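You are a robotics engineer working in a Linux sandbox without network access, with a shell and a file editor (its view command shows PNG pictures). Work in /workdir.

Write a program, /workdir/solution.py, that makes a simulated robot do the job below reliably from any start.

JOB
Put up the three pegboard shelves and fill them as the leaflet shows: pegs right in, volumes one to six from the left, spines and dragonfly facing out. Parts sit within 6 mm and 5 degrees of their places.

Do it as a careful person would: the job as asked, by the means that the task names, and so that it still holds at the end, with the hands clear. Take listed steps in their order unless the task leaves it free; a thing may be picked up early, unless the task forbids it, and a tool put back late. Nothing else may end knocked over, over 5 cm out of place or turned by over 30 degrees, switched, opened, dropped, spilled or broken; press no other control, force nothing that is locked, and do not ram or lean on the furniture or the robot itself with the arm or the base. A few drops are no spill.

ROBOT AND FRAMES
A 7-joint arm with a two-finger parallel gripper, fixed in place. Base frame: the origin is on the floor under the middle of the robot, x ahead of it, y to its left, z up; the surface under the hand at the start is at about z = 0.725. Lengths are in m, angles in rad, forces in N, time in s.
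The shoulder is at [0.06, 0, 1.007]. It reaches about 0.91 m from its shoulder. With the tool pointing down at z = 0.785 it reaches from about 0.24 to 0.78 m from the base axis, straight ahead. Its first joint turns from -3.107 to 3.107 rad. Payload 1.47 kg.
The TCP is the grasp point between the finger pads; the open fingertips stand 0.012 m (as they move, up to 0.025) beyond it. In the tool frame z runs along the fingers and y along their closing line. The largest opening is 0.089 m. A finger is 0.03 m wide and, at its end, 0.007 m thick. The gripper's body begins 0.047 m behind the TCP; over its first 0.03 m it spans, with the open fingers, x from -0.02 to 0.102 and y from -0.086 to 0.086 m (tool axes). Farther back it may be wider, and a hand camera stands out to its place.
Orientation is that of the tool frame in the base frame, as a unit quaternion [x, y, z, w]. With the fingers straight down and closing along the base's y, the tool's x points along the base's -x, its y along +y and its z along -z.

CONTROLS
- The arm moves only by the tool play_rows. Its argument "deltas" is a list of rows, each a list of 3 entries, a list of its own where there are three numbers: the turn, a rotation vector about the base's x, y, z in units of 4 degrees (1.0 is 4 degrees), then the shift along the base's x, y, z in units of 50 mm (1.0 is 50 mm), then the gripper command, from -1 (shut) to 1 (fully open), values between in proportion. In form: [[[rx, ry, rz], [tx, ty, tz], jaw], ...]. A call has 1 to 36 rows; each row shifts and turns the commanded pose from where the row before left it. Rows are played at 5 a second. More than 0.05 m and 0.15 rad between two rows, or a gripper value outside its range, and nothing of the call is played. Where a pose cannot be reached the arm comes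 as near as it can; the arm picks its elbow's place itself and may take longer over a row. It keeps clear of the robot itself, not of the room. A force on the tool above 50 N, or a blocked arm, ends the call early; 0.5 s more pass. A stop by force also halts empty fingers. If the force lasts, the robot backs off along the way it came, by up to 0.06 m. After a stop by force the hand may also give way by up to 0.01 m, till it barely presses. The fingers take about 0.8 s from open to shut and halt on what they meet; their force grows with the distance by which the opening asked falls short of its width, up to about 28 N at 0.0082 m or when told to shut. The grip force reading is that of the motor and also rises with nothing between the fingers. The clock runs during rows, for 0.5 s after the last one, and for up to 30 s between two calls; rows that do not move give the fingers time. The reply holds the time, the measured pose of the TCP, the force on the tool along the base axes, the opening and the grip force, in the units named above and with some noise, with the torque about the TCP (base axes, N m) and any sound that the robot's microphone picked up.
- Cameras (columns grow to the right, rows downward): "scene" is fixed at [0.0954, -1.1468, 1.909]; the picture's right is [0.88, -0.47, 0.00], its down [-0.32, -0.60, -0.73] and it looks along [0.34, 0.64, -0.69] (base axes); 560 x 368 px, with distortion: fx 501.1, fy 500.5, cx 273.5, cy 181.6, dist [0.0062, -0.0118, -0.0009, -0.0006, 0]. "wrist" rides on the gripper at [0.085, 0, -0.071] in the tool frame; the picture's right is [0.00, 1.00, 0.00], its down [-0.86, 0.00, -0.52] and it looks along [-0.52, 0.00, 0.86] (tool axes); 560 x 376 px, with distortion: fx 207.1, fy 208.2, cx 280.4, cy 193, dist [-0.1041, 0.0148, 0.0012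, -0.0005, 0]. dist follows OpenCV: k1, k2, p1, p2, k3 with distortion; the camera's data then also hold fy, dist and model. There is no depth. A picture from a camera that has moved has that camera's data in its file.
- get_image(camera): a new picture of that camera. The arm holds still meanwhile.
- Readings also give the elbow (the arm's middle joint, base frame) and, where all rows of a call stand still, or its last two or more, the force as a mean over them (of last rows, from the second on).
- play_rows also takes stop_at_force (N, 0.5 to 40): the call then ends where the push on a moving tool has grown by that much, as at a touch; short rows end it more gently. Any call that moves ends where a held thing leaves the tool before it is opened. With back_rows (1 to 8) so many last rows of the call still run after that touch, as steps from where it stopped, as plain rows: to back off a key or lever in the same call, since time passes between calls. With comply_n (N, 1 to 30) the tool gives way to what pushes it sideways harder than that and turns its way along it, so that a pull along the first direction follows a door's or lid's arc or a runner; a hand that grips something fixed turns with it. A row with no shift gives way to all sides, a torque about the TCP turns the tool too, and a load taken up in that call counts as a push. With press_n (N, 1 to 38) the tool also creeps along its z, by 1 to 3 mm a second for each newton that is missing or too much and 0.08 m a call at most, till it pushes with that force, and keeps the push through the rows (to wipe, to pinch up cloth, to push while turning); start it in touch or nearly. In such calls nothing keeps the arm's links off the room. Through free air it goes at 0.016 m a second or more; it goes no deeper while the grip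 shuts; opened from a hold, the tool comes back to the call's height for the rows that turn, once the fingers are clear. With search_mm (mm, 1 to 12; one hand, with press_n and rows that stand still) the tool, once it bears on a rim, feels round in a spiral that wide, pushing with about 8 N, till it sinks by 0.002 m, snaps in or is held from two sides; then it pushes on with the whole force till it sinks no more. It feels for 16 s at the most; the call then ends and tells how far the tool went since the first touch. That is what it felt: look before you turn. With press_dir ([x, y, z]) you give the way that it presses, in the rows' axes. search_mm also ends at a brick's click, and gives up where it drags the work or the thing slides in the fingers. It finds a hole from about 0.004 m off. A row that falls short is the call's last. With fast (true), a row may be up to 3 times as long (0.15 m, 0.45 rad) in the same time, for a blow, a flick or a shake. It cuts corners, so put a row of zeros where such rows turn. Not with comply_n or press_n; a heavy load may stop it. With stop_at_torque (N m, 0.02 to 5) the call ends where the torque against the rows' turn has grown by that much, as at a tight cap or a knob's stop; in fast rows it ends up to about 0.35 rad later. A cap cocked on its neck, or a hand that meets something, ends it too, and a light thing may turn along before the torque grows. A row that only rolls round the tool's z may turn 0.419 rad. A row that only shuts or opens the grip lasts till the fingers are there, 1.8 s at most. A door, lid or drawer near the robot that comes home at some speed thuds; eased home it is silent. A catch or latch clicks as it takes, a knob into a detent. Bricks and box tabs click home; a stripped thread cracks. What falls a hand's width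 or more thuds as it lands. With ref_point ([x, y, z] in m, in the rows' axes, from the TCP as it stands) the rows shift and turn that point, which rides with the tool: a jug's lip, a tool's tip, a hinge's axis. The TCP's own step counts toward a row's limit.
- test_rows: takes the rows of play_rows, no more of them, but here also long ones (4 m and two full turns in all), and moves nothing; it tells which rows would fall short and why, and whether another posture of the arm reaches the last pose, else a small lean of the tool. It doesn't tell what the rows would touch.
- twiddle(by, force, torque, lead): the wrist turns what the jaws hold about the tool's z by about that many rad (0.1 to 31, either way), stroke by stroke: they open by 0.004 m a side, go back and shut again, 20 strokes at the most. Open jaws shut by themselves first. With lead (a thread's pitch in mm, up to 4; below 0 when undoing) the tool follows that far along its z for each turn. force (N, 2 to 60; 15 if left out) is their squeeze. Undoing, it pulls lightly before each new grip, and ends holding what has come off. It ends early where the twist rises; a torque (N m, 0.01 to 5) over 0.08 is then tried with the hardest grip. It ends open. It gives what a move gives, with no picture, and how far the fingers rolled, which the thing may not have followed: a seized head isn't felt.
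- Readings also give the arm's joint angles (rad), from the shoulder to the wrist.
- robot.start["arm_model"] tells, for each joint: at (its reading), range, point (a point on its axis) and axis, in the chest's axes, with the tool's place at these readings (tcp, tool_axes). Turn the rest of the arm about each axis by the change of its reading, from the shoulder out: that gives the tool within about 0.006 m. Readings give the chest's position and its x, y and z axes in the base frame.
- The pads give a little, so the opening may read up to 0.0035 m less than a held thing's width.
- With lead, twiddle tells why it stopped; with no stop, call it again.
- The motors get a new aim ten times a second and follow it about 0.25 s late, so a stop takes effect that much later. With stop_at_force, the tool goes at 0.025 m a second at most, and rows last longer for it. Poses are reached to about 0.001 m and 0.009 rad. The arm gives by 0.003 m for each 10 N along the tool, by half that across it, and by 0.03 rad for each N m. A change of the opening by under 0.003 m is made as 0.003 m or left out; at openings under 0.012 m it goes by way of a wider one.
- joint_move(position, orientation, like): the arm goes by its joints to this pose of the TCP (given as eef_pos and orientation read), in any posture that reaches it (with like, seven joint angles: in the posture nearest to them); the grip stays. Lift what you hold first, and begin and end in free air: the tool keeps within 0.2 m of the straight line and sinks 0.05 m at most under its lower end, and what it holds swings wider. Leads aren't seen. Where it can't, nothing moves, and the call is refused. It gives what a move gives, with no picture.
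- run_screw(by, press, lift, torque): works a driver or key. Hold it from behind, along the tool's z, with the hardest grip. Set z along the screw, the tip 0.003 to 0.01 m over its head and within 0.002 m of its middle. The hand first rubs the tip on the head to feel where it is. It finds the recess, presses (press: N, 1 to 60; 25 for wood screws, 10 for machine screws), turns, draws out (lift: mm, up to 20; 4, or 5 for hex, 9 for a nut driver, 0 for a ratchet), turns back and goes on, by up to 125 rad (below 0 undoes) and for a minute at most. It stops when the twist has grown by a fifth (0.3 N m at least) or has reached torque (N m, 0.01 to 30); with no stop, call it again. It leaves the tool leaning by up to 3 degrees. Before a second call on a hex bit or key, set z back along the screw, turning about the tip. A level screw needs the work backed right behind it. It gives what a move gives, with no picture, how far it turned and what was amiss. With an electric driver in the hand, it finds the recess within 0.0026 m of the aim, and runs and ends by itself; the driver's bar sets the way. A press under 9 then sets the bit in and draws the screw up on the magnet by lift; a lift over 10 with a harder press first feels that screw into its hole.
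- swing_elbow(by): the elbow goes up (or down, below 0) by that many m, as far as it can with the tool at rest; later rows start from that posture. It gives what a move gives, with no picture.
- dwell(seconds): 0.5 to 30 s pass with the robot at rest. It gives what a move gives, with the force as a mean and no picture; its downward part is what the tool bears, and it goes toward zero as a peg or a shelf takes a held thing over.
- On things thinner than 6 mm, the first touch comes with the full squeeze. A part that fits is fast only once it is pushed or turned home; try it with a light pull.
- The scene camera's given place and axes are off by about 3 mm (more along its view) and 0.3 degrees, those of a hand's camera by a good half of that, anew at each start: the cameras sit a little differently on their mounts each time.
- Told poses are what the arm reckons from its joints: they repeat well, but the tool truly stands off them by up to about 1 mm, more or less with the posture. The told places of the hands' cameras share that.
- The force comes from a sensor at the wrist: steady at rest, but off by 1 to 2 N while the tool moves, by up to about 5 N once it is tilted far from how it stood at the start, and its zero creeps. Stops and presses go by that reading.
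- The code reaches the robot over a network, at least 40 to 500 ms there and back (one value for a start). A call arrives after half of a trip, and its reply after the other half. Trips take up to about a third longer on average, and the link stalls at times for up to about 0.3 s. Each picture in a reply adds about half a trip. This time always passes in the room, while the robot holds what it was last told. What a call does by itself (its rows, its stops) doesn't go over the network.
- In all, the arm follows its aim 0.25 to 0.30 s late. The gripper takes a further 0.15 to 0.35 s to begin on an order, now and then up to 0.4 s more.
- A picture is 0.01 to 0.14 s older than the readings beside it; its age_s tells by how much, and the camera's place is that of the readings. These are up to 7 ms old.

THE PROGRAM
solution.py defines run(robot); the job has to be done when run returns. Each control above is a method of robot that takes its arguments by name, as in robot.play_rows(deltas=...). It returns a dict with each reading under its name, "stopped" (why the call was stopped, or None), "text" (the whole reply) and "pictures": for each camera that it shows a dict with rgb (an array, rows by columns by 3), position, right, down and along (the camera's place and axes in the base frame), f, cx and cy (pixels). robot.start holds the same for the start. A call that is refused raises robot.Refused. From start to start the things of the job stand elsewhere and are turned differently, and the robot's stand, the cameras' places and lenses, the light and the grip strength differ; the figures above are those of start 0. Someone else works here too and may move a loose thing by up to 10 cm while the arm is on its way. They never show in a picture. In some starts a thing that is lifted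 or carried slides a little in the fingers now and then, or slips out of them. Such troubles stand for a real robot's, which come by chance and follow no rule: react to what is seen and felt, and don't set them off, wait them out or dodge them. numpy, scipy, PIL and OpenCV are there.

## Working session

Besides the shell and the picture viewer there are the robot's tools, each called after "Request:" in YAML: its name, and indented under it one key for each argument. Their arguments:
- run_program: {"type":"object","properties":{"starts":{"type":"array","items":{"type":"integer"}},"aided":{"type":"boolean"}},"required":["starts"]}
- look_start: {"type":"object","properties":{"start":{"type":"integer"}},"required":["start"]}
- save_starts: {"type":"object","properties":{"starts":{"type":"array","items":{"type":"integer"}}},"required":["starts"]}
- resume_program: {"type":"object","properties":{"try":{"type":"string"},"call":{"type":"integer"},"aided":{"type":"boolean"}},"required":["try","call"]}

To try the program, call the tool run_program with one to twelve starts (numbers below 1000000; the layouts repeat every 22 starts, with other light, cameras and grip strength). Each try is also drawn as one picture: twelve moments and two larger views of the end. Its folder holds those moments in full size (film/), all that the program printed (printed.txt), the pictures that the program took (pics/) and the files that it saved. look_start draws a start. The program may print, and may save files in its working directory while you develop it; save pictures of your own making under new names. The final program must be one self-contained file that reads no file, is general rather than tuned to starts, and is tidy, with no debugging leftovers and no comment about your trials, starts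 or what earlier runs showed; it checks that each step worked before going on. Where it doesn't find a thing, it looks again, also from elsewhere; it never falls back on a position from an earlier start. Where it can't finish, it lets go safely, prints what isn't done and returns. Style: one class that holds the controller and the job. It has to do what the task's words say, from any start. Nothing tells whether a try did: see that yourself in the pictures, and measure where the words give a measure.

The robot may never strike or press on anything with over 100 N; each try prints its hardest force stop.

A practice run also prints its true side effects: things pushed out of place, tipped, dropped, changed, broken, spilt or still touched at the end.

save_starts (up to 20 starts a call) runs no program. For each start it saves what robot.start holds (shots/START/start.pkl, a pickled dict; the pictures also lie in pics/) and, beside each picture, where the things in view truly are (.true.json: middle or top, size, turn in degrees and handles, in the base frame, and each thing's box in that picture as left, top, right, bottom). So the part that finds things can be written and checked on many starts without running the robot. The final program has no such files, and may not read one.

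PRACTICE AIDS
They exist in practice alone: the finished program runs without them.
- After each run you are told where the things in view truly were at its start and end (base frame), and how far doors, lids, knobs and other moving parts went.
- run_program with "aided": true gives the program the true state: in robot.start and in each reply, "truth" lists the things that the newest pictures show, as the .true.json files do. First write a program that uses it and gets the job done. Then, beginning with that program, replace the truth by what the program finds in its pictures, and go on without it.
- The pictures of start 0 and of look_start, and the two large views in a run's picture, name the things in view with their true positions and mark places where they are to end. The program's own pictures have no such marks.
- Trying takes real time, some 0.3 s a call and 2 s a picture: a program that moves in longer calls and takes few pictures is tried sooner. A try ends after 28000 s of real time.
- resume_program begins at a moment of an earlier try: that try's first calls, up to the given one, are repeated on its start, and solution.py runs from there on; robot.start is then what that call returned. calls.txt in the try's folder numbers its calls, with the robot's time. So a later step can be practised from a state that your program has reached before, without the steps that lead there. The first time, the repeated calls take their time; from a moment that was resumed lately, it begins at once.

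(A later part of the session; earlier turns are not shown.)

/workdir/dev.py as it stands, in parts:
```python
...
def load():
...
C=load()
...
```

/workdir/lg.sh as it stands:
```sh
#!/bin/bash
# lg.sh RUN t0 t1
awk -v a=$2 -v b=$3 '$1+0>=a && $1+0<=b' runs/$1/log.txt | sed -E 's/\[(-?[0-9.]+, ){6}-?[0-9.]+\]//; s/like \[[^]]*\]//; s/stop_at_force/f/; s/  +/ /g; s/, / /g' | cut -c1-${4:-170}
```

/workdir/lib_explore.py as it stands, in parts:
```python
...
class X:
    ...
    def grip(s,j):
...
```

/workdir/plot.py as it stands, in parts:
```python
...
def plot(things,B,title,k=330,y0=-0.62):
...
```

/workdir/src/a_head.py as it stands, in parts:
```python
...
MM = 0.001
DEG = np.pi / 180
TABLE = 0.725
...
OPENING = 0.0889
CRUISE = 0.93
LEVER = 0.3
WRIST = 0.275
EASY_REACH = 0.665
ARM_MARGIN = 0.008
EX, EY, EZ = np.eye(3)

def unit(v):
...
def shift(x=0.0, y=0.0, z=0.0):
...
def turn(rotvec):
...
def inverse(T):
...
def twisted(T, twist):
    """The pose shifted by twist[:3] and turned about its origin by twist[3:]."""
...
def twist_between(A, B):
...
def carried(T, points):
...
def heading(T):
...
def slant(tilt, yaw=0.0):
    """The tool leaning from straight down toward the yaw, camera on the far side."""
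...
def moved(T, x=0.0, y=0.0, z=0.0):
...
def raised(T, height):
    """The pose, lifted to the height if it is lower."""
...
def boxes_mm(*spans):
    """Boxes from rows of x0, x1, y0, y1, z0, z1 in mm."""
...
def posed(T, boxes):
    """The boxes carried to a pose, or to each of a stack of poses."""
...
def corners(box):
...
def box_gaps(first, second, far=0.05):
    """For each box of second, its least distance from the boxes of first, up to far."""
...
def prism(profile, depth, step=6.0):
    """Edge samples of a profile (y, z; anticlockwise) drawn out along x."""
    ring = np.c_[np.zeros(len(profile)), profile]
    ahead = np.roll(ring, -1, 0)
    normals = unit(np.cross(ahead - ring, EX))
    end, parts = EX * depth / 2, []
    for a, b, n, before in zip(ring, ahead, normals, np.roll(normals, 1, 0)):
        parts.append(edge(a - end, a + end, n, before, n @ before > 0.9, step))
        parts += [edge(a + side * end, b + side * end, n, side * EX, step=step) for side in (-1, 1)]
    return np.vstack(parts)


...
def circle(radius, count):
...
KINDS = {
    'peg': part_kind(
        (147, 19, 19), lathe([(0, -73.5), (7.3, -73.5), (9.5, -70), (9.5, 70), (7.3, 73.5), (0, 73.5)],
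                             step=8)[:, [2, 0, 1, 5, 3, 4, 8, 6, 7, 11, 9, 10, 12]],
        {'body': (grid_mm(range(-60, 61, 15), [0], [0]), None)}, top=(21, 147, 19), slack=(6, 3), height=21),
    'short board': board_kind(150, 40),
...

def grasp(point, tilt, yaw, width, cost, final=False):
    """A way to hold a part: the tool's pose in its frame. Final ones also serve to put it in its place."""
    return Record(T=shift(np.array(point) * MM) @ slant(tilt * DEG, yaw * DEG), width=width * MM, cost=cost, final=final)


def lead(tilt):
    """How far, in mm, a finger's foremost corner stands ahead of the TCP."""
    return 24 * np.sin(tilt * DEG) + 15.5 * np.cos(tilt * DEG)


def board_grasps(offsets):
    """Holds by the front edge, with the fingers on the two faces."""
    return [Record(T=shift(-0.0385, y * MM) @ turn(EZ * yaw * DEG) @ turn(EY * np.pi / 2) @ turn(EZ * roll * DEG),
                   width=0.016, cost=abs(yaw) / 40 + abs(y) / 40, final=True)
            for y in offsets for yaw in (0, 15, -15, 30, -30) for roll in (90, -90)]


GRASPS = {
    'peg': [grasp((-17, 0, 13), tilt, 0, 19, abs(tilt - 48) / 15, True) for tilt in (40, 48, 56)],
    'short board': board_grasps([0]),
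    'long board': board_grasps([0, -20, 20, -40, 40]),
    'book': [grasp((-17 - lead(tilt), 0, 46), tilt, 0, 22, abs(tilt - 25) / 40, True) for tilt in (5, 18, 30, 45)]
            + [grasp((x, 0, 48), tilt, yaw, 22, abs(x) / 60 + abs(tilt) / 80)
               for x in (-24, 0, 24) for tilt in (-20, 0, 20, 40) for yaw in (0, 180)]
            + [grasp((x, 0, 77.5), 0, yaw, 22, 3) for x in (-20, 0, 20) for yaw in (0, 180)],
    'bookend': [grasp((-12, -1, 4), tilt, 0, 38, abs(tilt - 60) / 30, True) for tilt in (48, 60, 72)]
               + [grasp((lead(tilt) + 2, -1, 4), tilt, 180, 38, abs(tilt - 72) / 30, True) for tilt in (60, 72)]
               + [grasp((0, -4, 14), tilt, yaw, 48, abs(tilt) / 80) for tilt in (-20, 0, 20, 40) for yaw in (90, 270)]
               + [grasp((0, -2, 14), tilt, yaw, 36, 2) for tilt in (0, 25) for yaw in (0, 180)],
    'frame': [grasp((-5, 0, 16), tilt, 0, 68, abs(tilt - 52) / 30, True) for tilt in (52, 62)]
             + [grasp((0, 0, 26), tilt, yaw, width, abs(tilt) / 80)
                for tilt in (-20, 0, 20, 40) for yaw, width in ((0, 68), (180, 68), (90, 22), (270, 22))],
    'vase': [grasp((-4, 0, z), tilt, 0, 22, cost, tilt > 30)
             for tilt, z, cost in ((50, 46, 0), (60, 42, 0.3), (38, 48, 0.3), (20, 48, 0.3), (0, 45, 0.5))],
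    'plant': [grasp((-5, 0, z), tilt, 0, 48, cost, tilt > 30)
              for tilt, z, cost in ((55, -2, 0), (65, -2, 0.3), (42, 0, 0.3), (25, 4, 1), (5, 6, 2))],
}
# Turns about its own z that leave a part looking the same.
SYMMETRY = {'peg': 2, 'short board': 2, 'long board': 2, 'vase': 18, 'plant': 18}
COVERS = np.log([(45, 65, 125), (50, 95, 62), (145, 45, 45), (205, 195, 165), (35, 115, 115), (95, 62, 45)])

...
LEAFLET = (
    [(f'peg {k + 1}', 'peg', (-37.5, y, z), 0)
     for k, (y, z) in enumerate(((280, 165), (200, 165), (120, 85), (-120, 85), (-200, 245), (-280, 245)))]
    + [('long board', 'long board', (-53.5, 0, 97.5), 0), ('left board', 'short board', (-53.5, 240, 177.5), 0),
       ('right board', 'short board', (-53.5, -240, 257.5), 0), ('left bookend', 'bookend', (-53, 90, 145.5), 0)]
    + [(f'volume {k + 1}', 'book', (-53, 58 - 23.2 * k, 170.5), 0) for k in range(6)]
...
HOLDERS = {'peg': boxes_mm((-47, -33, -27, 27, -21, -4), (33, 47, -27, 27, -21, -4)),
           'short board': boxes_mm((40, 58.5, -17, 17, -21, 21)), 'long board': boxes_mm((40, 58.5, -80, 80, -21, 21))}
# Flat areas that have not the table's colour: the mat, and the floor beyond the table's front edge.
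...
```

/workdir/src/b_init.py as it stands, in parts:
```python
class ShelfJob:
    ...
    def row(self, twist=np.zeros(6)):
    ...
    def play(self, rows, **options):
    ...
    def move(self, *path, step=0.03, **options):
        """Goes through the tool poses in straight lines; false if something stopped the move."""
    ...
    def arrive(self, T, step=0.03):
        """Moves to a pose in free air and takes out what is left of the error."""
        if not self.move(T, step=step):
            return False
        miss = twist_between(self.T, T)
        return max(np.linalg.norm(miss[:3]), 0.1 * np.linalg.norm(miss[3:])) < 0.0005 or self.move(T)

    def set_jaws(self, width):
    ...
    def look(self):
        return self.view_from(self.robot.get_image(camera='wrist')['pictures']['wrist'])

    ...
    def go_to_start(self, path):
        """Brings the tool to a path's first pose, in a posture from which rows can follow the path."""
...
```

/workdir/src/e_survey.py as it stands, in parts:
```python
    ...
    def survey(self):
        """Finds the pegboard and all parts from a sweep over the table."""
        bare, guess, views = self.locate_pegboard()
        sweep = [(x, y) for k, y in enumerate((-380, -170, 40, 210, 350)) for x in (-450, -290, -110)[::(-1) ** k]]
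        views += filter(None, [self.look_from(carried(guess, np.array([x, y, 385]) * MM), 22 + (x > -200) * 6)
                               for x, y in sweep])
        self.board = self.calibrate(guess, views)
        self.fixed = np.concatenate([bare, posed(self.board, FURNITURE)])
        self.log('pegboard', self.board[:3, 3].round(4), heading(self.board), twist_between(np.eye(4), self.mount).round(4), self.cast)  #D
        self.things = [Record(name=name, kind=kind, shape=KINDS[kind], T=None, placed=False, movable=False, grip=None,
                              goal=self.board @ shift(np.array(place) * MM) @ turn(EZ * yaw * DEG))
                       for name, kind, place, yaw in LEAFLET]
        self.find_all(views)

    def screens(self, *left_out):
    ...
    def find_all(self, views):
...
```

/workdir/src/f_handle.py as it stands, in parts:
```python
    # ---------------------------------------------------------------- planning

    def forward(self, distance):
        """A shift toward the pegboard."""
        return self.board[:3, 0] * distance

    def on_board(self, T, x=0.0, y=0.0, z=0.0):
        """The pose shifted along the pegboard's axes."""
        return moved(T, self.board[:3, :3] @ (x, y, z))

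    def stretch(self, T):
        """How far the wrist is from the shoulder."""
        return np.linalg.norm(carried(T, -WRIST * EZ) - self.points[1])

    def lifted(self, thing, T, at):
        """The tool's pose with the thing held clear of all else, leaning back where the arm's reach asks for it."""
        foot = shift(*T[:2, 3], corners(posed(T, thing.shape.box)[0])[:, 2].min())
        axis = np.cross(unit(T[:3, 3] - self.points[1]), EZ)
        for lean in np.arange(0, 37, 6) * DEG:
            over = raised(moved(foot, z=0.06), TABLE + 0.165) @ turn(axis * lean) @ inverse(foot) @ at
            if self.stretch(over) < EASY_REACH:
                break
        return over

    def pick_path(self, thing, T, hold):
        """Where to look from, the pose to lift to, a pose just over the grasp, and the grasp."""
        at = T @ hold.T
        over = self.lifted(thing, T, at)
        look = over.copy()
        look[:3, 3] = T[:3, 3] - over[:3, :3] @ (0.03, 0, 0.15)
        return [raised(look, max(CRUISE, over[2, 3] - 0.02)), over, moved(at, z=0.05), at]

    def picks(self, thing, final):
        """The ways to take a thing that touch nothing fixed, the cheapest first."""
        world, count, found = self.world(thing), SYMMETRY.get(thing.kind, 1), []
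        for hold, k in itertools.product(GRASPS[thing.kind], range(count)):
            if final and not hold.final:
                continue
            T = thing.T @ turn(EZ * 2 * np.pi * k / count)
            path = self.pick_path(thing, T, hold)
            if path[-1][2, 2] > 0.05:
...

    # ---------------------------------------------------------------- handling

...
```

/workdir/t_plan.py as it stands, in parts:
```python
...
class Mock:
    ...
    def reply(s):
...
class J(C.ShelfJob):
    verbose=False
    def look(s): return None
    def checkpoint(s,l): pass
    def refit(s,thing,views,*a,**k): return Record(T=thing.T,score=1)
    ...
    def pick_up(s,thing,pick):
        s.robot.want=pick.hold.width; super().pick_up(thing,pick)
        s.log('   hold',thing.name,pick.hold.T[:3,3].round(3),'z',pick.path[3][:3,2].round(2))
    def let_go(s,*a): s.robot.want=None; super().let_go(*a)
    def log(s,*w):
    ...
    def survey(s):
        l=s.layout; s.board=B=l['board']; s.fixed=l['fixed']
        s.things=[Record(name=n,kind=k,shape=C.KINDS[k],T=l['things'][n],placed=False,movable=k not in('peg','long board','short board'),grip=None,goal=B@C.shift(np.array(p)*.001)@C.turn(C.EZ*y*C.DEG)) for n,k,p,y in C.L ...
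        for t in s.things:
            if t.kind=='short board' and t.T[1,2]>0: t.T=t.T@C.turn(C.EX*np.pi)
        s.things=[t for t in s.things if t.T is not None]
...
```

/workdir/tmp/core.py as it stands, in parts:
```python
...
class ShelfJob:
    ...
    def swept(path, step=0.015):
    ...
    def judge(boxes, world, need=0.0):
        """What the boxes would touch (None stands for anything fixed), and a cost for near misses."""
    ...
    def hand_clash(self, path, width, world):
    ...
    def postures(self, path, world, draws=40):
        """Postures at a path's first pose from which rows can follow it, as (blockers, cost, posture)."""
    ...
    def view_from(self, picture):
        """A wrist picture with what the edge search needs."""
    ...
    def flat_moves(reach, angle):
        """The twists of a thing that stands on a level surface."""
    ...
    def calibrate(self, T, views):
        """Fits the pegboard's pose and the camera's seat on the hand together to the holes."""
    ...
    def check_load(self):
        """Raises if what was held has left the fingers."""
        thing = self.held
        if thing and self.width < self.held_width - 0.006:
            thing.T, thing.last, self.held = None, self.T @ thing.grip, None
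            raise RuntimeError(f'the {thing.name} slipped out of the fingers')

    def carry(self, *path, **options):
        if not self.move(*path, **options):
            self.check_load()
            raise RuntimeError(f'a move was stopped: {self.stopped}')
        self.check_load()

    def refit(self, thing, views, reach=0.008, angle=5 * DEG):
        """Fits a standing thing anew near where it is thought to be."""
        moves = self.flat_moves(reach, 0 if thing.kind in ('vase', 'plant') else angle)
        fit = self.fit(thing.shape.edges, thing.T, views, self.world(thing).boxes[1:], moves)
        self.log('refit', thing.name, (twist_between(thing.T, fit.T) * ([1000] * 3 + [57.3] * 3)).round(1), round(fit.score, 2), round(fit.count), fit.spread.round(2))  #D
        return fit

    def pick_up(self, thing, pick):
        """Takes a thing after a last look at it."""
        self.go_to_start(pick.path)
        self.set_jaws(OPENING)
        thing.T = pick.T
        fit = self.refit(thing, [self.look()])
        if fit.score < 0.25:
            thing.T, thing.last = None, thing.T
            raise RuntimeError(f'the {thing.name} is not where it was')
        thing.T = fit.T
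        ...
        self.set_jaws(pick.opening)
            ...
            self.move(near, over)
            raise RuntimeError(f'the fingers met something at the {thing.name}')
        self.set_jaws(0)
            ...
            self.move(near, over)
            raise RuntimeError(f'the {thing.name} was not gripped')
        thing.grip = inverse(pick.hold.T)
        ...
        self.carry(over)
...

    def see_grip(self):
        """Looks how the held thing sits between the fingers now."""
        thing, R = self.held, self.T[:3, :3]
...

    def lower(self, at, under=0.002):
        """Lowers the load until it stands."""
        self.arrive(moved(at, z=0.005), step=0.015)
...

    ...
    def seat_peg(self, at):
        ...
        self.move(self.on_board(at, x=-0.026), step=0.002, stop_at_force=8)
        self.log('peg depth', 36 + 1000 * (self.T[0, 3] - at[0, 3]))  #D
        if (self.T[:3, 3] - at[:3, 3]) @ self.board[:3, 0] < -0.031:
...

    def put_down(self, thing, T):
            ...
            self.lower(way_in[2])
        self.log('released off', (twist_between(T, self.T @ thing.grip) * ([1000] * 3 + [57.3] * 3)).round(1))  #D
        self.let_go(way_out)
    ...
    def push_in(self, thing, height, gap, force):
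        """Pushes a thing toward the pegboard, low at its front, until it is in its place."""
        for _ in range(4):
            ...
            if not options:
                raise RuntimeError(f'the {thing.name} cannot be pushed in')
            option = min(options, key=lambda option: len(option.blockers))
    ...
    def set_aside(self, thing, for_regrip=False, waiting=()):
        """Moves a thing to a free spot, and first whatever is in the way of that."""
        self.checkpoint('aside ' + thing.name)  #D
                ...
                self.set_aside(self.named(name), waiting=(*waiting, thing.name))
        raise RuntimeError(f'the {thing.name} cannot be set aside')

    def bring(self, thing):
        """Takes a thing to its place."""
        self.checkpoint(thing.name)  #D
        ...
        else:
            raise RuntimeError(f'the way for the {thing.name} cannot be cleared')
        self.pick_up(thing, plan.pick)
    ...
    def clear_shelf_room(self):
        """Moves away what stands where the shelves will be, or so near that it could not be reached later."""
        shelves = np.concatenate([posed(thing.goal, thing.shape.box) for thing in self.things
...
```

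Request:
resume_program:
  try: "009_start0"
  call: 380

```text
start 0: the program ran to its end; ended at 652 s after 34 calls; force stops 1, the hardest at 50 N; side effects: board middle is still touched; picture: runs/011_start0/film.png
truly, at the start (base frame, m): oak peg middle [0.55, 0.108, 0.746], turned -90.0 degrees; oak peg middle [0.55, 0.062, 0.746], turned -90.0 degrees; short walnut board middle [0.54, -0.225, 0.783], turned 0.0 degrees; oak peg middle [0.55, 0.012, 0.746], turned -90.0 degrees; oak peg middle [0.55, -0.038, 0.746], turned -90.0 degrees; long walnut board middle [0.66, -0.33, 0.783], turned -90.0 degrees; oak peg middle [0.55, -0.088, 0.746], turned -90.0 degrees; oak peg middle [0.55, -0.142, 0.746], turned -90.0 degrees; short walnut board middle [0.54, -0.295, 0.783], turned 0.0 degrees; blue pocket volume middle [0.635, 0.259, 0.79], turned -91.0 degrees; green pocket volume middle [0.75, 0.36, 0.79], turned -71.0 degrees; red pocket volume middle [0.597, 0.164, 0.79], turned -87.0 degrees; cream pocket volume middle [0.568, 0.312, 0.79], turned -102.0 degrees; teal pocket volume middle [0.545, 0.208, 0.79], turned -88.0 degrees; brown pocket volume middle [0.625, 0.412, 0.79], turned -99.0 degrees; small black bookend middle [0.467, 0.432, 0.765], turned -43.0 degrees
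truly, at the end (base frame, m): oak peg middle [0.777, 0.279, 0.888], turned -89.0 degrees; oak peg middle [0.777, 0.2, 0.888], turned -90.0 degrees; short walnut board middle [0.54, -0.225, 0.783], turned 0.0 degrees; oak peg middle [0.777, 0.121, 0.808], turned -91.0 degrees; long walnut board middle [0.659, -0.333, 0.806], turned -89.0 degrees; oak peg middle [0.765, -0.285, 0.734], turned 177.0 degrees; oak peg middle [0.743, -0.279, 0.749], turned -92.0 degrees; short walnut board middle [0.54, -0.295, 0.783], turned 0.0 degrees; blue pocket volume middle [0.285, -0.45, 0.79], turned -153.0 degrees; green pocket volume middle [0.287, -0.625, 0.79], turned -160.0 degrees; red pocket volume middle [0.356, -0.589, 0.79], turned -153.0 degrees; teal pocket volume middle [0.545, 0.208, 0.79], turned -88.0 degrees; brown pocket volume middle [0.625, 0.412, 0.79], turned -99.0 degrees; small black bookend middle [0.426, -0.45, 0.765], turned 39.0 degrees; dragonfly plaque middle [0.529, -0.354, 0.769], turned 62.0 degrees; blue bud vase middle [0.401, 0.189, 0.773], turned -142.0 degrees
open [ 0.6618 -0.3398  0.8226] [ 0.3  0.1 -0.3] [ 0.1 -0.2 -1. ] [0.03, 0.01, 0.01] 0.0339
shut [ 0.6561 -0.3406  0.8217] [ 0.2  1.8 -0.2] [-8.3  1.6  2.1] [0.12, 0.89, 0.15] 0.0168
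back 2 [ 0.6558 -0.3406  0.8218] [ 0.3  1.1 -0.1] [-13.8   2.6   4.3] [0.33, 1.33, 0.18] 0.0171
back 4 [ 0.6559 -0.3407  0.8217] [ 0.   0.2 -0.2] [-14.2   2.    3.5] [0.38, 1.28, 0.02] 0.0175
back 6 [ 0.6556 -0.3407  0.8217] [-0.1 -0.2 -0.1] [-13.1   0.3   3.1] [0.33, 1.27, 0.01] 0.0175
back 8 [ 0.6547 -0.3405  0.8217] [-0.1 -0.4 -0.1] [-7.2 -3.5 -0.1] [0.35, 1.2, 0.0] 0.0175
back 10 [ 0.6547 -0.3405  0.8217] [-0.2 -0.4 -0.1] [ 2.9 -8.3 -3.4] [0.22, 1.16, -0.04] 0.0175
up 5 [ 0.6548 -0.3393  0.8229] [-0.8  0.2  0. ] [-2.5 -5.2 -6.8] [-0.48, 0.96, -0.02] 0.0171
up 10 [ 0.6547 -0.336   0.827 ] [0.3 0.7 0.3] [ -4.3  -0.9 -11.2] [-0.53, 1.02, 0.0] 0.0171
up 15 [ 0.6538 -0.3397  0.8386] [ 1.1 -0.1  0.2] [-10.3   1.   -7. ] [0.07, 1.02, 0.12] 0.0171
up 20 [ 0.6551 -0.34    0.8418] [0.2 0.2 0. ] [-11.5   1.6  -6.5] [0.04, 1.12, 0.1] 0.0171
up 25 [ 0.6567 -0.3402  0.8478] [-0.4  0.1  0.8] [-10.4   0.2  -6. ] [-0.11, 1.2, 0.63] 0.0178
```

```bash
cd /workdir && ./lg.sh 011_start0 600 630; python mont.py 011_start0 2 620 625 640 652 k=0.9
```

```text
 617.8 play 1 {} [0.5783 -0.2793 1.1225] F [1.1 0.8 -0.7] w 0.0339 0.1 
 621.2 play 14 {} [0.6202 -0.3391 0.9419] F [0.6 0.2 -0.8] w 0.0339 0.1 
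 622.6 play 3 {} [0.656 -0.3404 0.8715] F [0.8 0.3 -1.2] w 0.0339 0.0 
 624.6 play 7 {} [0.6598 -0.3394 0.8219] F [-0.3 0.4 -0.8] w 0.0339 0.1 
 625.5 play 1 {} [0.6618 -0.34 0.8224] F [0.1 -0.2 -1.1] w 0.0339 0.1 
 626.7 play 3 {} [0.6618 -0.3398 0.8226] F [0.1 -0.2 -1.0] w 0.0339 0.1 
 628.4 play 1 {} [0.6561 -0.3406 0.8217] F [-7.6 0.8 1.7] w 0.0168 27.7 
 629.7 play 3 {} [0.6561 -0.3406 0.8217] F [-8.3 1.6 2.1] w 0.0168 27.7 
```

View /workdir/runs/011_start0/film.png

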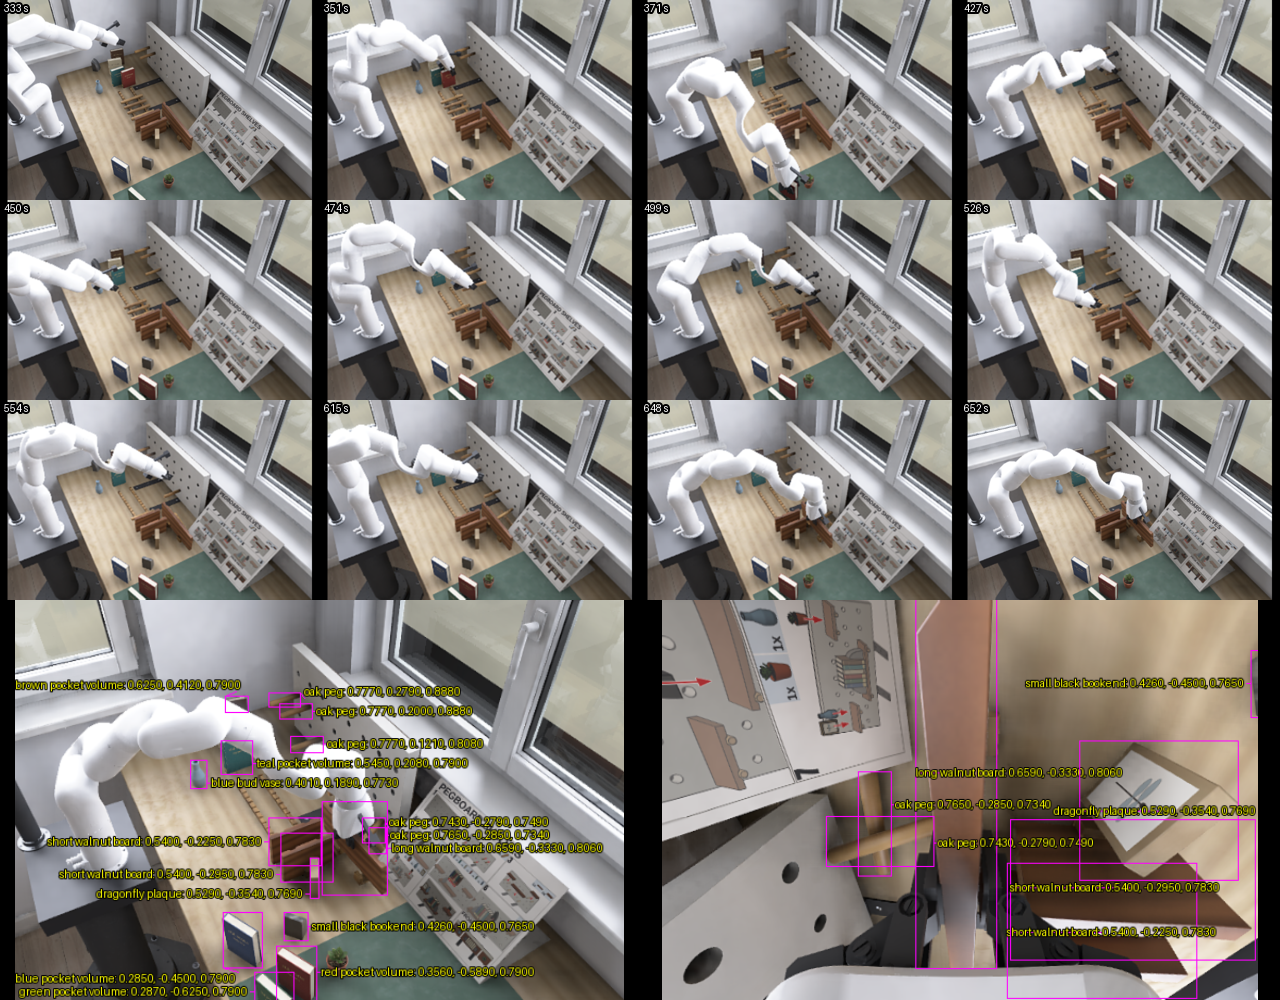

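```bash
cd /workdir
python - <<'EOF'
p='src/a_head.py'; s=open(p).read()
a=s.index('\n\ndef grasp(point'); b=s.index('# Turns about its own z')
s=s[:a]+'''
def grasp(point, tilt, yaw, width, cost, final=False):
    """A way to hold a part: the tool's pose in its frame. Final ones also serve to put it in its place."""
    return Record(T=shift(np.array(point) * MM) @ slant(tilt * DEG, yaw * DEG), width=width * MM, cost=cost, final=final)


def lead(tilt):
    """How far, in mm, a finger's foremost corner stands ahead of the TCP."""
    return 24 * np.sin(tilt * DEG) + 15.5 * np.cos(tilt * DEG)


def ahead(distance, yaw, z):
    return distance * np.cos(yaw * DEG), distance * np.sin(yaw * DEG), z


def board_grasps(offsets):
    """Holds by the front edge, with the fingers on the two faces."""
    return [Record(T=shift(-0.0385, y * MM) @ turn(EZ * yaw * DEG) @ turn(EY * np.pi / 2) @ turn(EZ * roll * DEG),
                   width=0.016, cost=abs(yaw) / 40 + abs(y) / 30, final=True)
            for y in offsets for yaw in (0, 15, -15, 30, -30) for roll in (90, -90)]


GRASPS = {
    'peg': [grasp((-17, 0, 13), tilt, 0, 19, abs(tilt - 48) / 15, True) for tilt in (40, 48, 56)],
    'short board': board_grasps([0]),
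    'long board': board_grasps([0, -20, 20, -40, 40]),
    'book': [grasp((-17 - lead(tilt), 0, 46), tilt, 0, 22, abs(tilt - 25) / 40, True) for tilt in (5, 18, 30, 45, 58)]
            + [grasp(ahead(x, yaw, z), tilt, yaw, 22, abs(x) / 60 + abs(tilt) / 80 + (z > 60) * 2)
               for x, z, tilts in ((-28, 48, (-30, -15, 0, 15, 30, 45)), (0, 50, (-30, -15, 0, 15, 30)),
                                   (24, 48, (-20, 0, 20)), (-20, 74, (0, 15, 30)), (10, 74, (-15, 0, 15)))
               for tilt in tilts for yaw in (0, 180)],
    'bookend': [grasp((-12, -1, 4), tilt, 0, 38, abs(tilt - 60) / 30, True) for tilt in (48, 60, 72)]
               + [grasp((lead(tilt) + 6, -1, 2), tilt, 180, 38, abs(tilt - 76) / 30, True) for tilt in (64, 76)]
               + [grasp(np.add(ahead(-tilt / 7, yaw, 14 - abs(tilt) / 7), (0, -4, 0)), tilt, yaw, 48, abs(tilt) / 80)
                  for tilt in (-25, 0, 20, 40, 58, 74) for yaw in (90, 270)]
               + [grasp(ahead(-6, yaw, 10), tilt, yaw, 37, 1.5) for tilt in (-25, 0, 20, 36) for yaw in (0, 180)],
    'frame': [grasp((-5, 0, 16), tilt, 0, 68, abs(tilt - 52) / 30, True) for tilt in (52, 62)]
             + [grasp(ahead(x, yaw, 28), tilt, yaw, width, abs(tilt) / 80 + abs(x) / 40)
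                for tilt in (-25, 0, 18, 32, 46)
                for yaw, width, x in ((0, 68, 0), (180, 68, 0), (90, 22, 0), (270, 22, 0), (90, 22, -24), (270, 22, -24))],
    'vase': [grasp((-4, 0, z), tilt, 0, 22, cost, tilt > 30)
             for tilt, z, cost in ((50, 46, 0), (60, 42, 0.3), (72, 38, 0.8), (38, 48, 0.3), (20, 48, 0.3), (0, 45, 0.5))],
    'plant': [grasp((-5, 0, z), tilt, 0, 48, cost, tilt > 30)
              for tilt, z, cost in ((55, -2, 0), (65, -2, 0.3), (42, 0, 0.3), (25, 4, 1), (5, 6, 2))],
}
# How far, in degrees, the closing fingers may turn a part that cannot be taken square.
TWISTS = {'book': (0, 12, -12, 24, -24), 'bookend': (0, 14, -14), 'frame': (0, 12, -12)}
'''+s[b:]
s=s.replace("""'short board': boxes_mm((40, 58.5, -17, 17, -21, 21)), 'long board': boxes_mm((40, 58.5, -80, 80, -21, 21))}""",
"""'short board': boxes_mm((24, 58.5, -17, 17, -21, 21)), 'long board': boxes_mm((24, 58.5, -80, 80, -21, 21))}""")
s=s.replace("WRIST = 0.275\n","SAG = 2 * DEG\nWRIST = 0.275\n").replace("EASY_REACH = 0.665\n","EASY_REACH = 0.665\nFULL_REACH = 0.72\n")
s=s.replace("""    ahead = np.roll(ring, -1, 0)
    normals = unit(np.cross(ahead - ring, EX))""","""    following = np.roll(ring, -1, 0)
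    normals = unit(np.cross(following - ring, EX))""").replace("zip(ring, ahead, normals","zip(ring, following, normals")
open(p,'w').write(s)

p='src/f_handle.py'; s=open(p).read()
b=s.index('    # ---------------------------------------------------------------- handling')
open('src/f_plan.py','w').write('''    # ---------------------------------------------------------------- planning

    def on_board(self, T, x=0.0, y=0.0, z=0.0):
        """The pose shifted along the pegboard's axes."""
        return moved(T, self.board[:3, :3] @ (x, y, z))

    def stretch(self, T):
        """How far the wrist is from the shoulder."""
        return np.linalg.norm(carried(T, -WRIST * EZ) - self.points[1])

    def lift_path(self, thing, T, at, slanted=False):
        """The tool's way down to a thing at T, which also serves to lift it: high, near and at the grasp."""
        back = -at[:3, 2]
        foot = shift(*T[:2, 3], corners(posed(T, thing.shape.box)[0])[:, 2].min())
        high = moved(raised(moved(foot, z=0.06), TABLE + 0.165), unit(back * (1, 1, 0)) * 0.12 * slanted)
        axis = np.cross(unit(T[:3, 3] - self.points[1]), EZ)
        for lean in np.arange(0, 37, 6) * DEG:
            over = high @ turn(axis * lean) @ inverse(foot) @ at
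            if self.stretch(over) < EASY_REACH:
                break
        return [over, moved(at, unit(back + 0.3 * EZ if slanted else EZ) * 0.05), at]

    @staticmethod
    def squared(T, pick):
        """Where a thing at T will stand once the fingers have shut on it."""
        pad = shift(carried(T @ pick.flip @ pick.hold.T, 0.009 * EZ))
        return pad @ turn(EZ * pick.twist) @ inverse(pad) @ T @ pick.flip

    def pick_path(self, thing, pick):
        T = self.squared(thing.T, pick)
        return self.lift_path(thing, T, T @ pick.hold.T, pick.slanted)

    def picks(self, thing, final):
        """The ways to take a thing that are within reach, not yet checked for room."""
        count, found = SYMMETRY.get(thing.kind, 1), []
        for hold, k, twist in itertools.product(GRASPS[thing.kind], range(count), TWISTS.get(thing.kind, [0])):
            pick = Record(hold=hold, flip=turn(EZ * 2 * np.pi * k / count), twist=twist * DEG, arm=None, blockers=set(),
                          cost=hold.cost + (abs(twist) / 8 + 1) * bool(twist), path=None)
            at = self.squared(thing.T, pick) @ hold.T
            if (hold.final or not final) and at[2, 2] < 0.05 and self.stretch(at) < FULL_REACH:
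                found.append(pick)
        return found

    def load_clash(self, thing, path, hold, world):
        return self.judge(posed(self.swept(path), posed(inverse(hold.T), thing.shape.box)), world, -0.002)[0]

    def rate_pick(self, thing, pick, world):
        """Gives a pick the path and the opening that meet the least."""
        rated = []
        for pick.slanted, room in itertools.product((False, True), (0.016, 0.009)):
            path = self.pick_path(thing, pick)
            opening = min(pick.hold.width + room + 0.05 * abs(pick.twist), OPENING)
            touched, near = self.hand_clash(path, opening, world)
            touched |= self.load_clash(thing, path, pick.hold, world)
            rated.append((0.5 * near + 0.5 * pick.slanted + (room < 0.01), touched, pick.slanted, opening, path))
            if not touched or (room < 0.01 and path[-1][2, 2] < -0.95):
                break
        extra, pick.blockers, pick.slanted, pick.opening, pick.path = min(
            rated, key=lambda entry: self.price(*entry[:2]))
        pick.cost += extra

    def place_path(self, thing, T, grip):
        """The tool's way in to leave a thing at T, and its way out."""
        at = T @ inverse(grip)
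        if corners(posed(T, thing.shape.box)[0])[:, 2].min() < TABLE + 0.03:
            path = self.lift_path(thing, T, at)
            return path, path[1::-1]
        if thing.kind == 'peg':
            return ([raised(self.on_board(at, x=-0.14), CRUISE), self.on_board(at, x=-0.056), at],
                    [self.on_board(at, x=-0.09, z=0.06)])
        if thing.kind.endswith('board'):
            return ([self.on_board(at, x=-0.13, z=max(0.03, 0.98 - at[2, 3])), self.on_board(at, x=-0.02, z=0.025), at],
                    [self.on_board(at, x=-0.07, z=-0.002)])
        side = -0.007 if thing.kind == 'book' or thing.name == 'right bookend' else 0.0
        return ([self.on_board(at, -0.12, side, 0.06), self.on_board(at, 0, side, 0.025), at],
                [self.on_board(at, x=-0.1, z=0.07)])

    @staticmethod
    def release_width(thing, hold):
        return min(hold.width + (0.028 if thing.kind.endswith('board') else 0.013), OPENING)

    def rate_place(self, thing, T, hold, cost=0.0):
        """The way to leave a thing at T, with what stands in it."""
        world = self.world(thing)
        way_in, way_out = self.place_path(thing, T, inverse(hold.T))
        touched, near = self.hand_clash(way_in + way_out, self.release_width(thing, hold), world)
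        touched |= self.load_clash(thing, way_in[:2], hold, world)
        return Record(T=T, path=way_in + way_out, blockers=touched, cost=cost + 0.5 * near, arm=None)

    def rate_arm(self, option, world):
        """Adds what the arm makes of an option's path."""
        touched, option.arm, _ = (self.postures(option.path, world) or [({None}, 0.0, None)])[0]
        option.blockers = option.blockers | touched
        option.cost += option.arm

    @staticmethod
    def price(cost, blockers):
        return np.inf if None in blockers else cost + 10 * len(blockers)

    def cheapest(self, thing, picks, place_for, limit=np.inf):
        """The best pick, with the place that goes with its hold. Each is checked only as far as is needed."""
        world, places, best, settled = self.world(thing), {}, None, 0

        def bound(pick):
            place = places.get(id(pick.hold))
            if place is None:
                return self.price(pick.cost + 1 + (pick.arm is None), pick.blockers)
            return self.price(pick.cost + place.cost + (pick.arm is None) + (place.arm is None),
                              pick.blockers | place.blockers)

        picks = list(picks)
        while picks and settled < 4:
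            pick = min(picks, key=bound)
            place = places.get(id(pick.hold))
            if bound(pick) >= limit:
                break
            if pick.path is None:
                self.rate_pick(thing, pick, world)
            elif place is None:
                places[id(pick.hold)] = place_for(pick.hold)
            elif pick.arm is None:
                self.rate_arm(pick, world)
            elif place.arm is None:
                self.rate_arm(place, world)
            else:
                limit, settled = bound(pick), settled + 1
                best = Record(pick=pick, place=place, cost=limit, blockers=pick.blockers | place.blockers)
        return best

    def final_place(self, thing, hold):
        """Leaving the thing in its place, or standing proud of it where the fingers have no room there."""
        place = self.rate_place(thing, thing.goal, hold)
        if None in place.blockers and thing.kind in PROUD:
            return self.rate_place(thing, self.on_board(thing.goal, x=-PROUD[thing.kind]), hold, 2.0)
        return place

    def plan_final(self, thing):
        return self.cheapest(thing, self.picks(thing, True), lambda hold: self.final_place(thing, hold))

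    def free_spots(self, thing):
        """Poses on the table, away from the work and from other things, with the thing's front to the robot."""
        world, shape, found = self.world(thing), thing.shape, []
        stance = turn(EZ * (heading(thing.goal) - heading(self.board))) @ shape.rest
        height = (np.abs(shape.rest[2, :3]) * shape.half).sum()
        for x, y in itertools.product(np.arange(-560, -170, 35), np.arange(-800, 330, 35)):
            spot = carried(self.board, np.array([x, y, 0]) * MM)
            away = spot[:2] - self.points[0, :2]
            T = shift(*spot[:2], TABLE + height) @ turn(EZ * np.arctan2(away[1], away[0])) @ stance
            box = posed(moved(T, z=0.001), shape.box)
            if 0.3 < np.linalg.norm(away) < 0.78 and corners(box[0])[:, 0].min() > self.board[0, 3] - 0.595:
                room = box_gaps(box, world.boxes[1:], 0.08).min()
                if room > 0.04:
                    found.append((60 * (0.08 - room) + 8 * abs(np.linalg.norm(away) - 0.6) + 4 * (y > -400), T))
        return sorted(found, key=lambda entry: entry[0])

    def plan_aside(self, thing, for_regrip):
        """A plan to take a thing to a free spot; for a regrip, to one from which it can go to its place."""
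        picks, here, best, tried = self.picks(thing, False), thing.T, None, []
        for cost, T in self.free_spots(thing):
            if len(tried) > 15 or (best and best.cost < cost + 3):
                break
            if any(np.linalg.norm(T[:3, 3] - other[:3, 3]) < 0.045 for other in tried):
                continue
            tried.append(T)
            plan = self.cheapest(thing, picks, lambda hold: self.rate_place(thing, T, hold, cost),
                                 best.cost if best else np.inf)
            if plan and for_regrip:
                thing.T = T
                onward = self.plan_final(thing)
                thing.T = here
                plan.cost += self.price(0, onward.pick.blockers if onward else {None})
            if plan and plan.cost < (best.cost if best else np.inf):
                best = plan
            if best and not best.place.blockers and len(tried) > 3:
                break
        return best

    def plan_push(self, thing, point):
        """A path that brings the shut fingertips to a point from the front; the first that is clear, or the least blocked."""
        world, options = self.world(thing), []
        proud = max(0.0, (thing.goal[:3, 3] - thing.T[:3, 3]) @ self.board[:3, 0])
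        for tilt, roll in itertools.product((58, 48, 68), (90, -90)) if thing.kind != 'peg' else ((55, 0), (47, 0), (65, 0)):
            at = slant(tilt * DEG, heading(self.board)) @ turn(EZ * roll * DEG)
            tips = corners(boxes_mm((-15.5, 15.5, -7.5, 7.5, 25, 25))[0]) @ at[:3, :3].T
            at[:3, 3] = point - tips[np.argsort(tips[:, 2])[4:]].mean(0)
            path = [self.on_board(at, x=-proud - 0.06, z=0.1), self.on_board(at, x=-proud - 0.012), at]
            touched, near = self.hand_clash(path[:2] + [self.on_board(at, x=-0.007)], 0.0, world)
            option = Record(path=path, blockers=touched, cost=0.3 * near + abs(tilt - 57) / 20)
            if None not in touched:
                self.rate_arm(option, world)
            options.append(option)
        return min(options, key=lambda option: self.price(option.cost, option.blockers))
''')
open('src/g_handle.py','w').write(s[b:])
import os; os.remove(p)
p='src/a_head.py'; s=open(p).read()
s=s.replace("# Turns about its own z","# How far a part is set down short of its place when the fingers have no room there.\nPROUD = {'book': 0.032, 'bookend': 0.043}\n# Turns about its own z")
open(p,'w').write(s)
EOF
cat src/g_handle.py | head -5
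```

```text
    # ---------------------------------------------------------------- handling

    def named(self, name):
        return next(thing for thing in self.things if thing.name == name)
```

```bash
cd /workdir && sed -i "s/grasp((lead(tilt) + 6, -1, 2)/grasp((lead(tilt) + 8, -1, 2)/; s/'bookend': 0.043/'bookend': 0.041/" src/a_head.py && cat > src/g_handle.py <<'EOF'
    # ---------------------------------------------------------------- handling

    def named(self, name):
        return next(thing for thing in self.things if thing.name == name)

    def depth(self, A, B):
        """How far pose B lies beyond pose A toward the pegboard."""
        return (B[:3, 3] - A[:3, 3]) @ self.board[:3, 0]

    def check_load(self):
        """Raises if what was held has left the fingers."""
        thing = self.held
        if thing and self.width < self.held_width - 0.006:
            thing.T, thing.last, self.held = None, self.T @ thing.grip, None
            self.look()  #D
            raise RuntimeError(f'the {thing.name} slipped out of the fingers')

    def carry(self, *path, **options):
        if not self.move(*path, **options):
            self.check_load()
            raise RuntimeError(f'a move was stopped: {self.stopped}')
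        self.check_load()

    def refit(self, thing, views, reach=0.008, angle=5 * DEG):
        """Fits a standing thing anew near where it is thought to be."""
        moves = self.flat_moves(reach, 0 if thing.kind in ('vase', 'plant') else angle)
        fit = self.fit(thing.shape.edges, thing.T, views, self.world(thing).boxes[1:], moves)
        self.log('refit', thing.name, (twist_between(thing.T, fit.T) * ([1000] * 3 + [57.3] * 3)).round(1), round(fit.score, 2), round(fit.count), fit.spread.round(2), self.truly(fit.T))  #D
        return fit

    def pick_up(self, thing, pick):
        """Takes a thing, with a look at it from each of the two poses before the grasp."""
        self.go_to_start(pick.path)
        self.set_jaws(pick.opening)
        views = []
        for stage in (1, 2):
            views.append(self.look())
            fit = self.refit(thing, views)
            if fit.score < 0.25:
                thing.T, thing.last = None, thing.T
                raise RuntimeError(f'the {thing.name} is not where it was')
            thing.T = fit.T
            over, near, at = self.pick_path(thing, pick)
            self.arrive(near)
        if not (self.move(at, step=0.006, stop_at_force=8) and self.arrive(at)):
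            self.move(near, over)
            raise RuntimeError(f'the fingers met something at the {thing.name}')
        self.set_jaws(0)
        self.play([self.row()] * 2)
        if abs(self.width - pick.hold.width + 0.001) > 0.005:
            self.set_jaws(pick.opening)
            self.move(near, over)
            raise RuntimeError(f'the {thing.name} was not gripped')
        thing.grip, thing.hold = inverse(pick.hold.T), pick.hold
        thing.grip[[0, 2], 3] = (inverse(self.T) @ at @ thing.grip)[[0, 2], 3]
        self.held, self.held_width, thing.placed = thing, self.width, False
        self.see_grip()  #D
        self.carry(near, step=0.01)
        self.carry(over)
        self.see_grip()  #D

    def see_grip(self):
        """Looks how the held thing sits between the fingers now."""
        thing = self.held
        self.look()
        self.log('grip', thing.name, self.truly(self.T @ thing.grip), thing.grip[:3].round(5).tolist())  #D

    def lower(self, at):
        """Lowers the load until it stands."""
        self.arrive(moved(at, z=0.006), step=0.015)
        self.check_load()
        self.move(moved(self.T, z=-0.011), step=0.001, stop_at_force=5)
        self.check_load()

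    def let_go(self, way_out):
        thing = self.held
        thing.T, self.held = self.T @ thing.grip, None
        self.set_jaws(self.release_width(thing, thing.hold))
        self.carry(*way_out, step=0.02)

    def seat_peg(self, at):
        """Feeds the held peg into its hole, feeling round the hole's place where it meets the rim."""
        for y, z in PECKS:
            self.arrive(self.on_board(at, -0.041, y, z - 0.001))
            self.move(self.on_board(self.T, x=0.015), step=0.002, stop_at_force=6)
            self.check_load()
            self.log('peck', y, z, 36 + 1000 * self.depth(at, self.T))  #D
            if self.depth(at, self.T) > -0.030:
                self.move(self.on_board(self.T, x=self.depth(self.T, at) + 0.002), step=0.003, stop_at_force=14)
                self.log('peg depth', 36 + 1000 * self.depth(at, self.T))  #D
                return
            self.move(self.on_board(self.T, x=-0.005))
        raise RuntimeError('the peg did not find its hole')

    def lay_board(self, at):
        """Lays the held board on its pegs and slides it back to the pegboard."""
        self.lower(self.on_board(at, x=-0.004))
        self.move(self.on_board(self.T, x=0.008), step=0.001, stop_at_force=7)

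    def put_down(self, thing, T):
        way_in, way_out = self.place_path(thing, T, thing.grip)
        self.go_to_start(way_in + way_out)
        self.carry(way_in[1])
        self.see_grip()
        way_in, way_out = self.place_path(thing, T, thing.grip)
        if thing.kind == 'peg':
            self.seat_peg(way_in[2])
        elif thing.kind.endswith('board') and T is thing.goal:
            self.lay_board(way_in[2])
        else:
            self.lower(way_in[2])
        self.log('released off', (twist_between(T, self.T @ thing.grip) * ([1000] * 3 + [57.3] * 3)).round(1))  #D
        self.let_go(way_out)
        miss = twist_between(T, thing.T)
        thing.T = twisted(T, miss * (1, 1, 0, 0, 0, 1))

    def push_in(self, thing):
        """Pushes a thing toward the pegboard, low at its front, until it is in its place."""
        half = thing.shape.half
        point = self.on_board(thing.goal, x=-half[0])[:3, 3]
        if thing.kind != 'peg':
            point += self.board[:3, :3] @ (0.035 * (half[2] - 0.02), -0.003 if thing.kind == 'book' else -0.001, 0.02 - half[2])
        for _ in range(4):
            push = self.plan_push(thing, point)
            if None in push.blockers:
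                raise RuntimeError(f'the {thing.name} cannot be pushed in')
            if not push.blockers:
                break
            for name in sorted(push.blockers):
                self.set_aside(self.named(name))
        high, near, at = push.path
        self.set_jaws(0)
        self.go_to_start(push.path)
        self.arrive(near)
        self.move(self.on_board(at, x=0.004 * (thing.kind == 'peg')), step=0.003, stop_at_force=15)
        self.log('pushed', (twist_between(at, self.T) * ([1000] * 3 + [57.3] * 3)).round(1))  #D
        thing.T = self.on_board(thing.T, x=self.depth(thing.T, thing.goal))
        self.carry(self.on_board(at, x=-0.035), self.on_board(at, x=-0.1, z=0.13))

    # --------------------------------------------------------------------- job

    def set_aside(self, thing, for_regrip=False, waiting=()):
        """Moves a thing to a free spot, and first whatever is in the way of that."""
        self.checkpoint('aside ' + thing.name)  #D
        for _ in range(4):
            plan = self.plan_aside(thing, for_regrip)
            if plan is None or plan.blockers & set(waiting):
                break
            self.log('aside', thing.name, plan.blockers, round(plan.cost, 1), plan.place.T[:2, 3].round(3), round(plan.pick.twist / DEG), plan.pick.slanted)  #D
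            if not plan.blockers:
                self.pick_up(thing, plan.pick)
                self.put_down(thing, plan.place.T)
                return
            for name in sorted(plan.blockers):
                self.set_aside(self.named(name), waiting=(*waiting, thing.name))
        raise RuntimeError(f'the {thing.name} cannot be set aside')

    def bring(self, thing):
        """Takes a thing to its place."""
        self.checkpoint(thing.name)  #D
        for _ in range(6):
            plan = self.plan_final(thing)
            self.log('plan', thing.name, plan and (plan.blockers, round(float(plan.cost), 1), round(plan.pick.twist / DEG), plan.pick.slanted))  #D
            if plan and not plan.blockers:
                break
            if plan is None or (thing.movable and plan.pick.blockers - plan.place.blockers):
                self.set_aside(thing, for_regrip=True)
            else:
                for name in sorted(plan.blockers):
                    self.set_aside(self.named(name))
        else:
            raise RuntimeError(f'the way for the {thing.name} cannot be cleared')
        self.pick_up(thing, plan.pick)
        self.put_down(thing, plan.place.T)
        thing.movable = False
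        fit = self.refit(thing, [self.look()])
        if thing.kind == 'peg' or plan.place.T is not thing.goal:
            self.push_in(thing)
            fit = self.refit(thing, [self.look()])
        self.log('DONE', thing.name, (twist_between(thing.goal, fit.T) * ([1000] * 3 + [57.3] * 3)).round(1), self.truly(thing.goal))  #D
        thing.placed = True

    def clear_shelf_room(self):
        """Moves away what stands where the shelves will be, or so near that it could not be reached later."""
        shelves = np.concatenate([posed(thing.goal, thing.shape.box) for thing in self.things
                                  if thing.kind.endswith('board')])
        shelves[:, 3, 2] = 0.3
        for thing in self.things:
            if thing.movable and box_gaps(posed(thing.T, thing.shape.box), shelves).min() < 0.04:
                self.set_aside(thing)

    def free_long_board(self):
        """Stands the long board aside if the pegs would shut it off."""
        board, bare = self.named('long board'), self.fixed
        self.fixed = np.concatenate([bare] + [posed(peg.goal, peg.shape.box) for peg in self.things if peg.kind == 'peg'])
        plan = self.plan_final(board)
        self.fixed = bare
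        if plan is None or plan.cost - 10 * len(plan.blockers) > 6:
            self.set_aside(board, for_regrip=True)

    def work(self):
        if not self.things:  #D
            self.survey()
        self.clear_shelf_room()
        for thing in self.things:
            if thing.name == 'peg 5' and not thing.placed:
                self.free_long_board()
            if not thing.placed:
                self.bring(thing)
EOF
python - <<'EOF'
p='src/a_head.py'; s=open(p).read()
s=s.replace("# Turns about its own z","""# Where, in turn, a peg's tip feels for its hole: to the left and up.
PECKS = np.vstack([(0, 0), circle(2.6, 4)[[3, 1, 0, 2]], circle(5, 10)]) * MM
# Turns about its own z""")
open(p,'w').write(s)
p='src/e_survey.py'; s=open(p).read()
s=s.replace("        self.board = self.calibrate(guess, views)\n","        self.board = self.calibrate(guess, views)\n        self.board[2, 3] = TABLE\n")
s=s.replace("""        self.things = [Record(name=name, kind=kind, shape=KINDS[kind], T=None, placed=False, movable=False, grip=None,
                              goal=self.board @ shift(np.array(place) * MM) @ turn(EZ * yaw * DEG))
                       for name, kind, place, yaw in LEAFLET]
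        self.find_all(views)
""","""        self.things = [self.new_thing(*step) for step in LEAFLET]
        self.find_all(views)

    def new_thing(self, name, kind, place, yaw):
        \"\"\"A part not yet found. The pegs have play in their holes, so all that they carry sags a little.\"\"\"
        goal = shift(np.array(place) * MM)
        if kind != 'peg':
            goal = moved(goal, z=goal[0, 3] * SAG - 0.0007) @ turn(-EY * SAG)
        return Record(name=name, kind=kind, shape=KINDS[kind], T=None, placed=False, movable=False,
                      goal=self.board @ goal @ turn(EZ * yaw * DEG))
""")
open(p,'w').write(s)
p='src/b_init.py'; s=open(p).read()
s=s.replace("""        return self.view_from(self.robot.get_image(camera='wrist')['pictures']['wrist'])""","""        reply = self.robot.get_image(camera='wrist')
        self.truth = reply.get('truth')  #D
        return self.view_from(reply['pictures']['wrist'])""")
s=s.replace("0.1 * np.linalg.norm(miss[3:])) < 0.0005","0.1 * np.linalg.norm(miss[3:])) < 0.0008")
open(p,'w').write(s)
open('src/y_dev.py','a').write('''#D
    def truly(self, T):  #D
        things = getattr(self, 'truth', None)  #D
        if not things:  #D
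            return ''  #D
        t = min(things, key=lambda t: np.linalg.norm(np.array(t['centre']) - T[:3, 3]))  #D
        return 'truth %s %s yaw %s' % (t['name'][:5], ((np.array(t['centre']) - T[:3, 3]) * 1000).round(1), round((t['yaw'] - heading(T) / DEG + 45) % 90 - 45))  #D
''')
p='t_plan.py'; s=open(p).read()
a=s.index("        s.things=[Record(name"); b=s.index("        for t in s.things:\n            if t.kind=='short")
s=s[:a]+"""        B[2,3]=.725; s.things=[s.new_thing(*x) for x in C.LEAFLET]
        for t in s.things: t.T=l['things'][t.name]; t.movable=t.kind not in('peg','long board','short board')
        s.fixed=np.concatenate([s.fixed,C.posed(B,C.FURNITURE)]+[C.posed(t.T,C.HOLDERS[t.kind]) for t in s.things if not t.movable])
"""+s[b:]
s=s.replace("; s.fixed=l['fixed']","").replace("pick.path[3]","pick.path[2]").replace("    def look(s): return None","    def look(s): return None\n    def truly(s,T): return ''")
open(p,'w').write(s)
EOF
python -c "
import json;print(json.load(open('shots/0/pics/000_scene.true.json'))['things'][0])"
cat > plan_all.sh <<'EOF'
#!/bin/bash
A=""; B=""; k=0; for n in "$@"; do if (( k++ % 2 )); then B="$B $n"; else A="$A $n"; fi; done
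export OMP_NUM_THREADS=1 OPENBLAS_NUM_THREADS=1
timeout 570 python t_plan.py $A > tmp/a.txt 2>&1 &  timeout 570 python t_plan.py $B > tmp/b.txt 2>&1; wait
cat tmp/a.txt tmp/b.txt | awk '/== layout/{printf "\n%s: ",$3} / aside .*set\(\)/{printf "%s%s ",substr($4,1,2),substr($5,1,3)} / plan /{t=$2} /^OK|^FAILED|!!|Error/{printf "| cpu %s %s",t,$0}' | sed 's/set//g' | cut -c1-250
EOF
chmod +x plan_all.sh; ./plan_all.sh 0 1 2 3 4 5 6 7 8 9 10 11
```

```text
{'name': 'oak peg', 'centre': [0.55, 0.108, 0.746], 'size': [0.019, 0.019, 0.147], 'yaw': -90.0, 'tilt': 90, 'foot_top_z': [0.735, 0.757], 'box': [196, 157, 237, 174]}

0: leboo vo1 vo2 pl | cpu 3 FAILED the peg 1 cannot be  aside ['<module>', 'work', 'bring', '_aside']
2: vo1 vo6 pl | cpu 3 FAILED the peg 1 cannot be  aside ['<module>', 'work', 'bring', '_aside']
4: vo1 vo3 vo4 | cpu 1 FAILED the peg 1 cannot be  aside ['<module>', 'work', 'bring', '_aside']
6: vo4 vo1 vo6 vo4 vo4 vo4 | cpu 1 FAILED the vase cannot be  aside ['<module>', 'work', 'clear_shelf_room', '_aside']
8: vo3 vo4 vo5 | cpu 2 FAILED the peg 1 cannot be  aside ['<module>', 'work', 'bring', '_aside']
10: vo2 vo3 vo4 vo6 | cpu 4 FAILED the peg 1 cannot be  aside ['<module>', 'work', 'bring', '_aside']
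1: vo1 vo3 vo4 vo5 | cpu 4 FAILED the peg 1 cannot be  aside ['<module>', 'work', 'bring', '_aside']
3: vo3 pl | cpu 2 FAILED the peg 1 cannot be  aside ['<module>', 'work', 'bring', '_aside']
5: vo1 vo3 fr | cpu 2 FAILED the peg 1 cannot be  aside ['<module>', 'work', 'bring', '_aside']
7: vo1 vo3 vo4 | cpu 2 FAILED the peg 1 cannot be  aside ['<module>', 'work', 'bring', '_aside']
9: vo3 vo5 | cpu 1 FAILED the peg 1 cannot be  aside ['<module>', 'work', 'bring', '_aside']
11: vo1 vo3 vo5 vo6 | cpu 3 FAILED the peg 1 cannot be  aside ['<module>', 'work', 'bring', '_aside']
```

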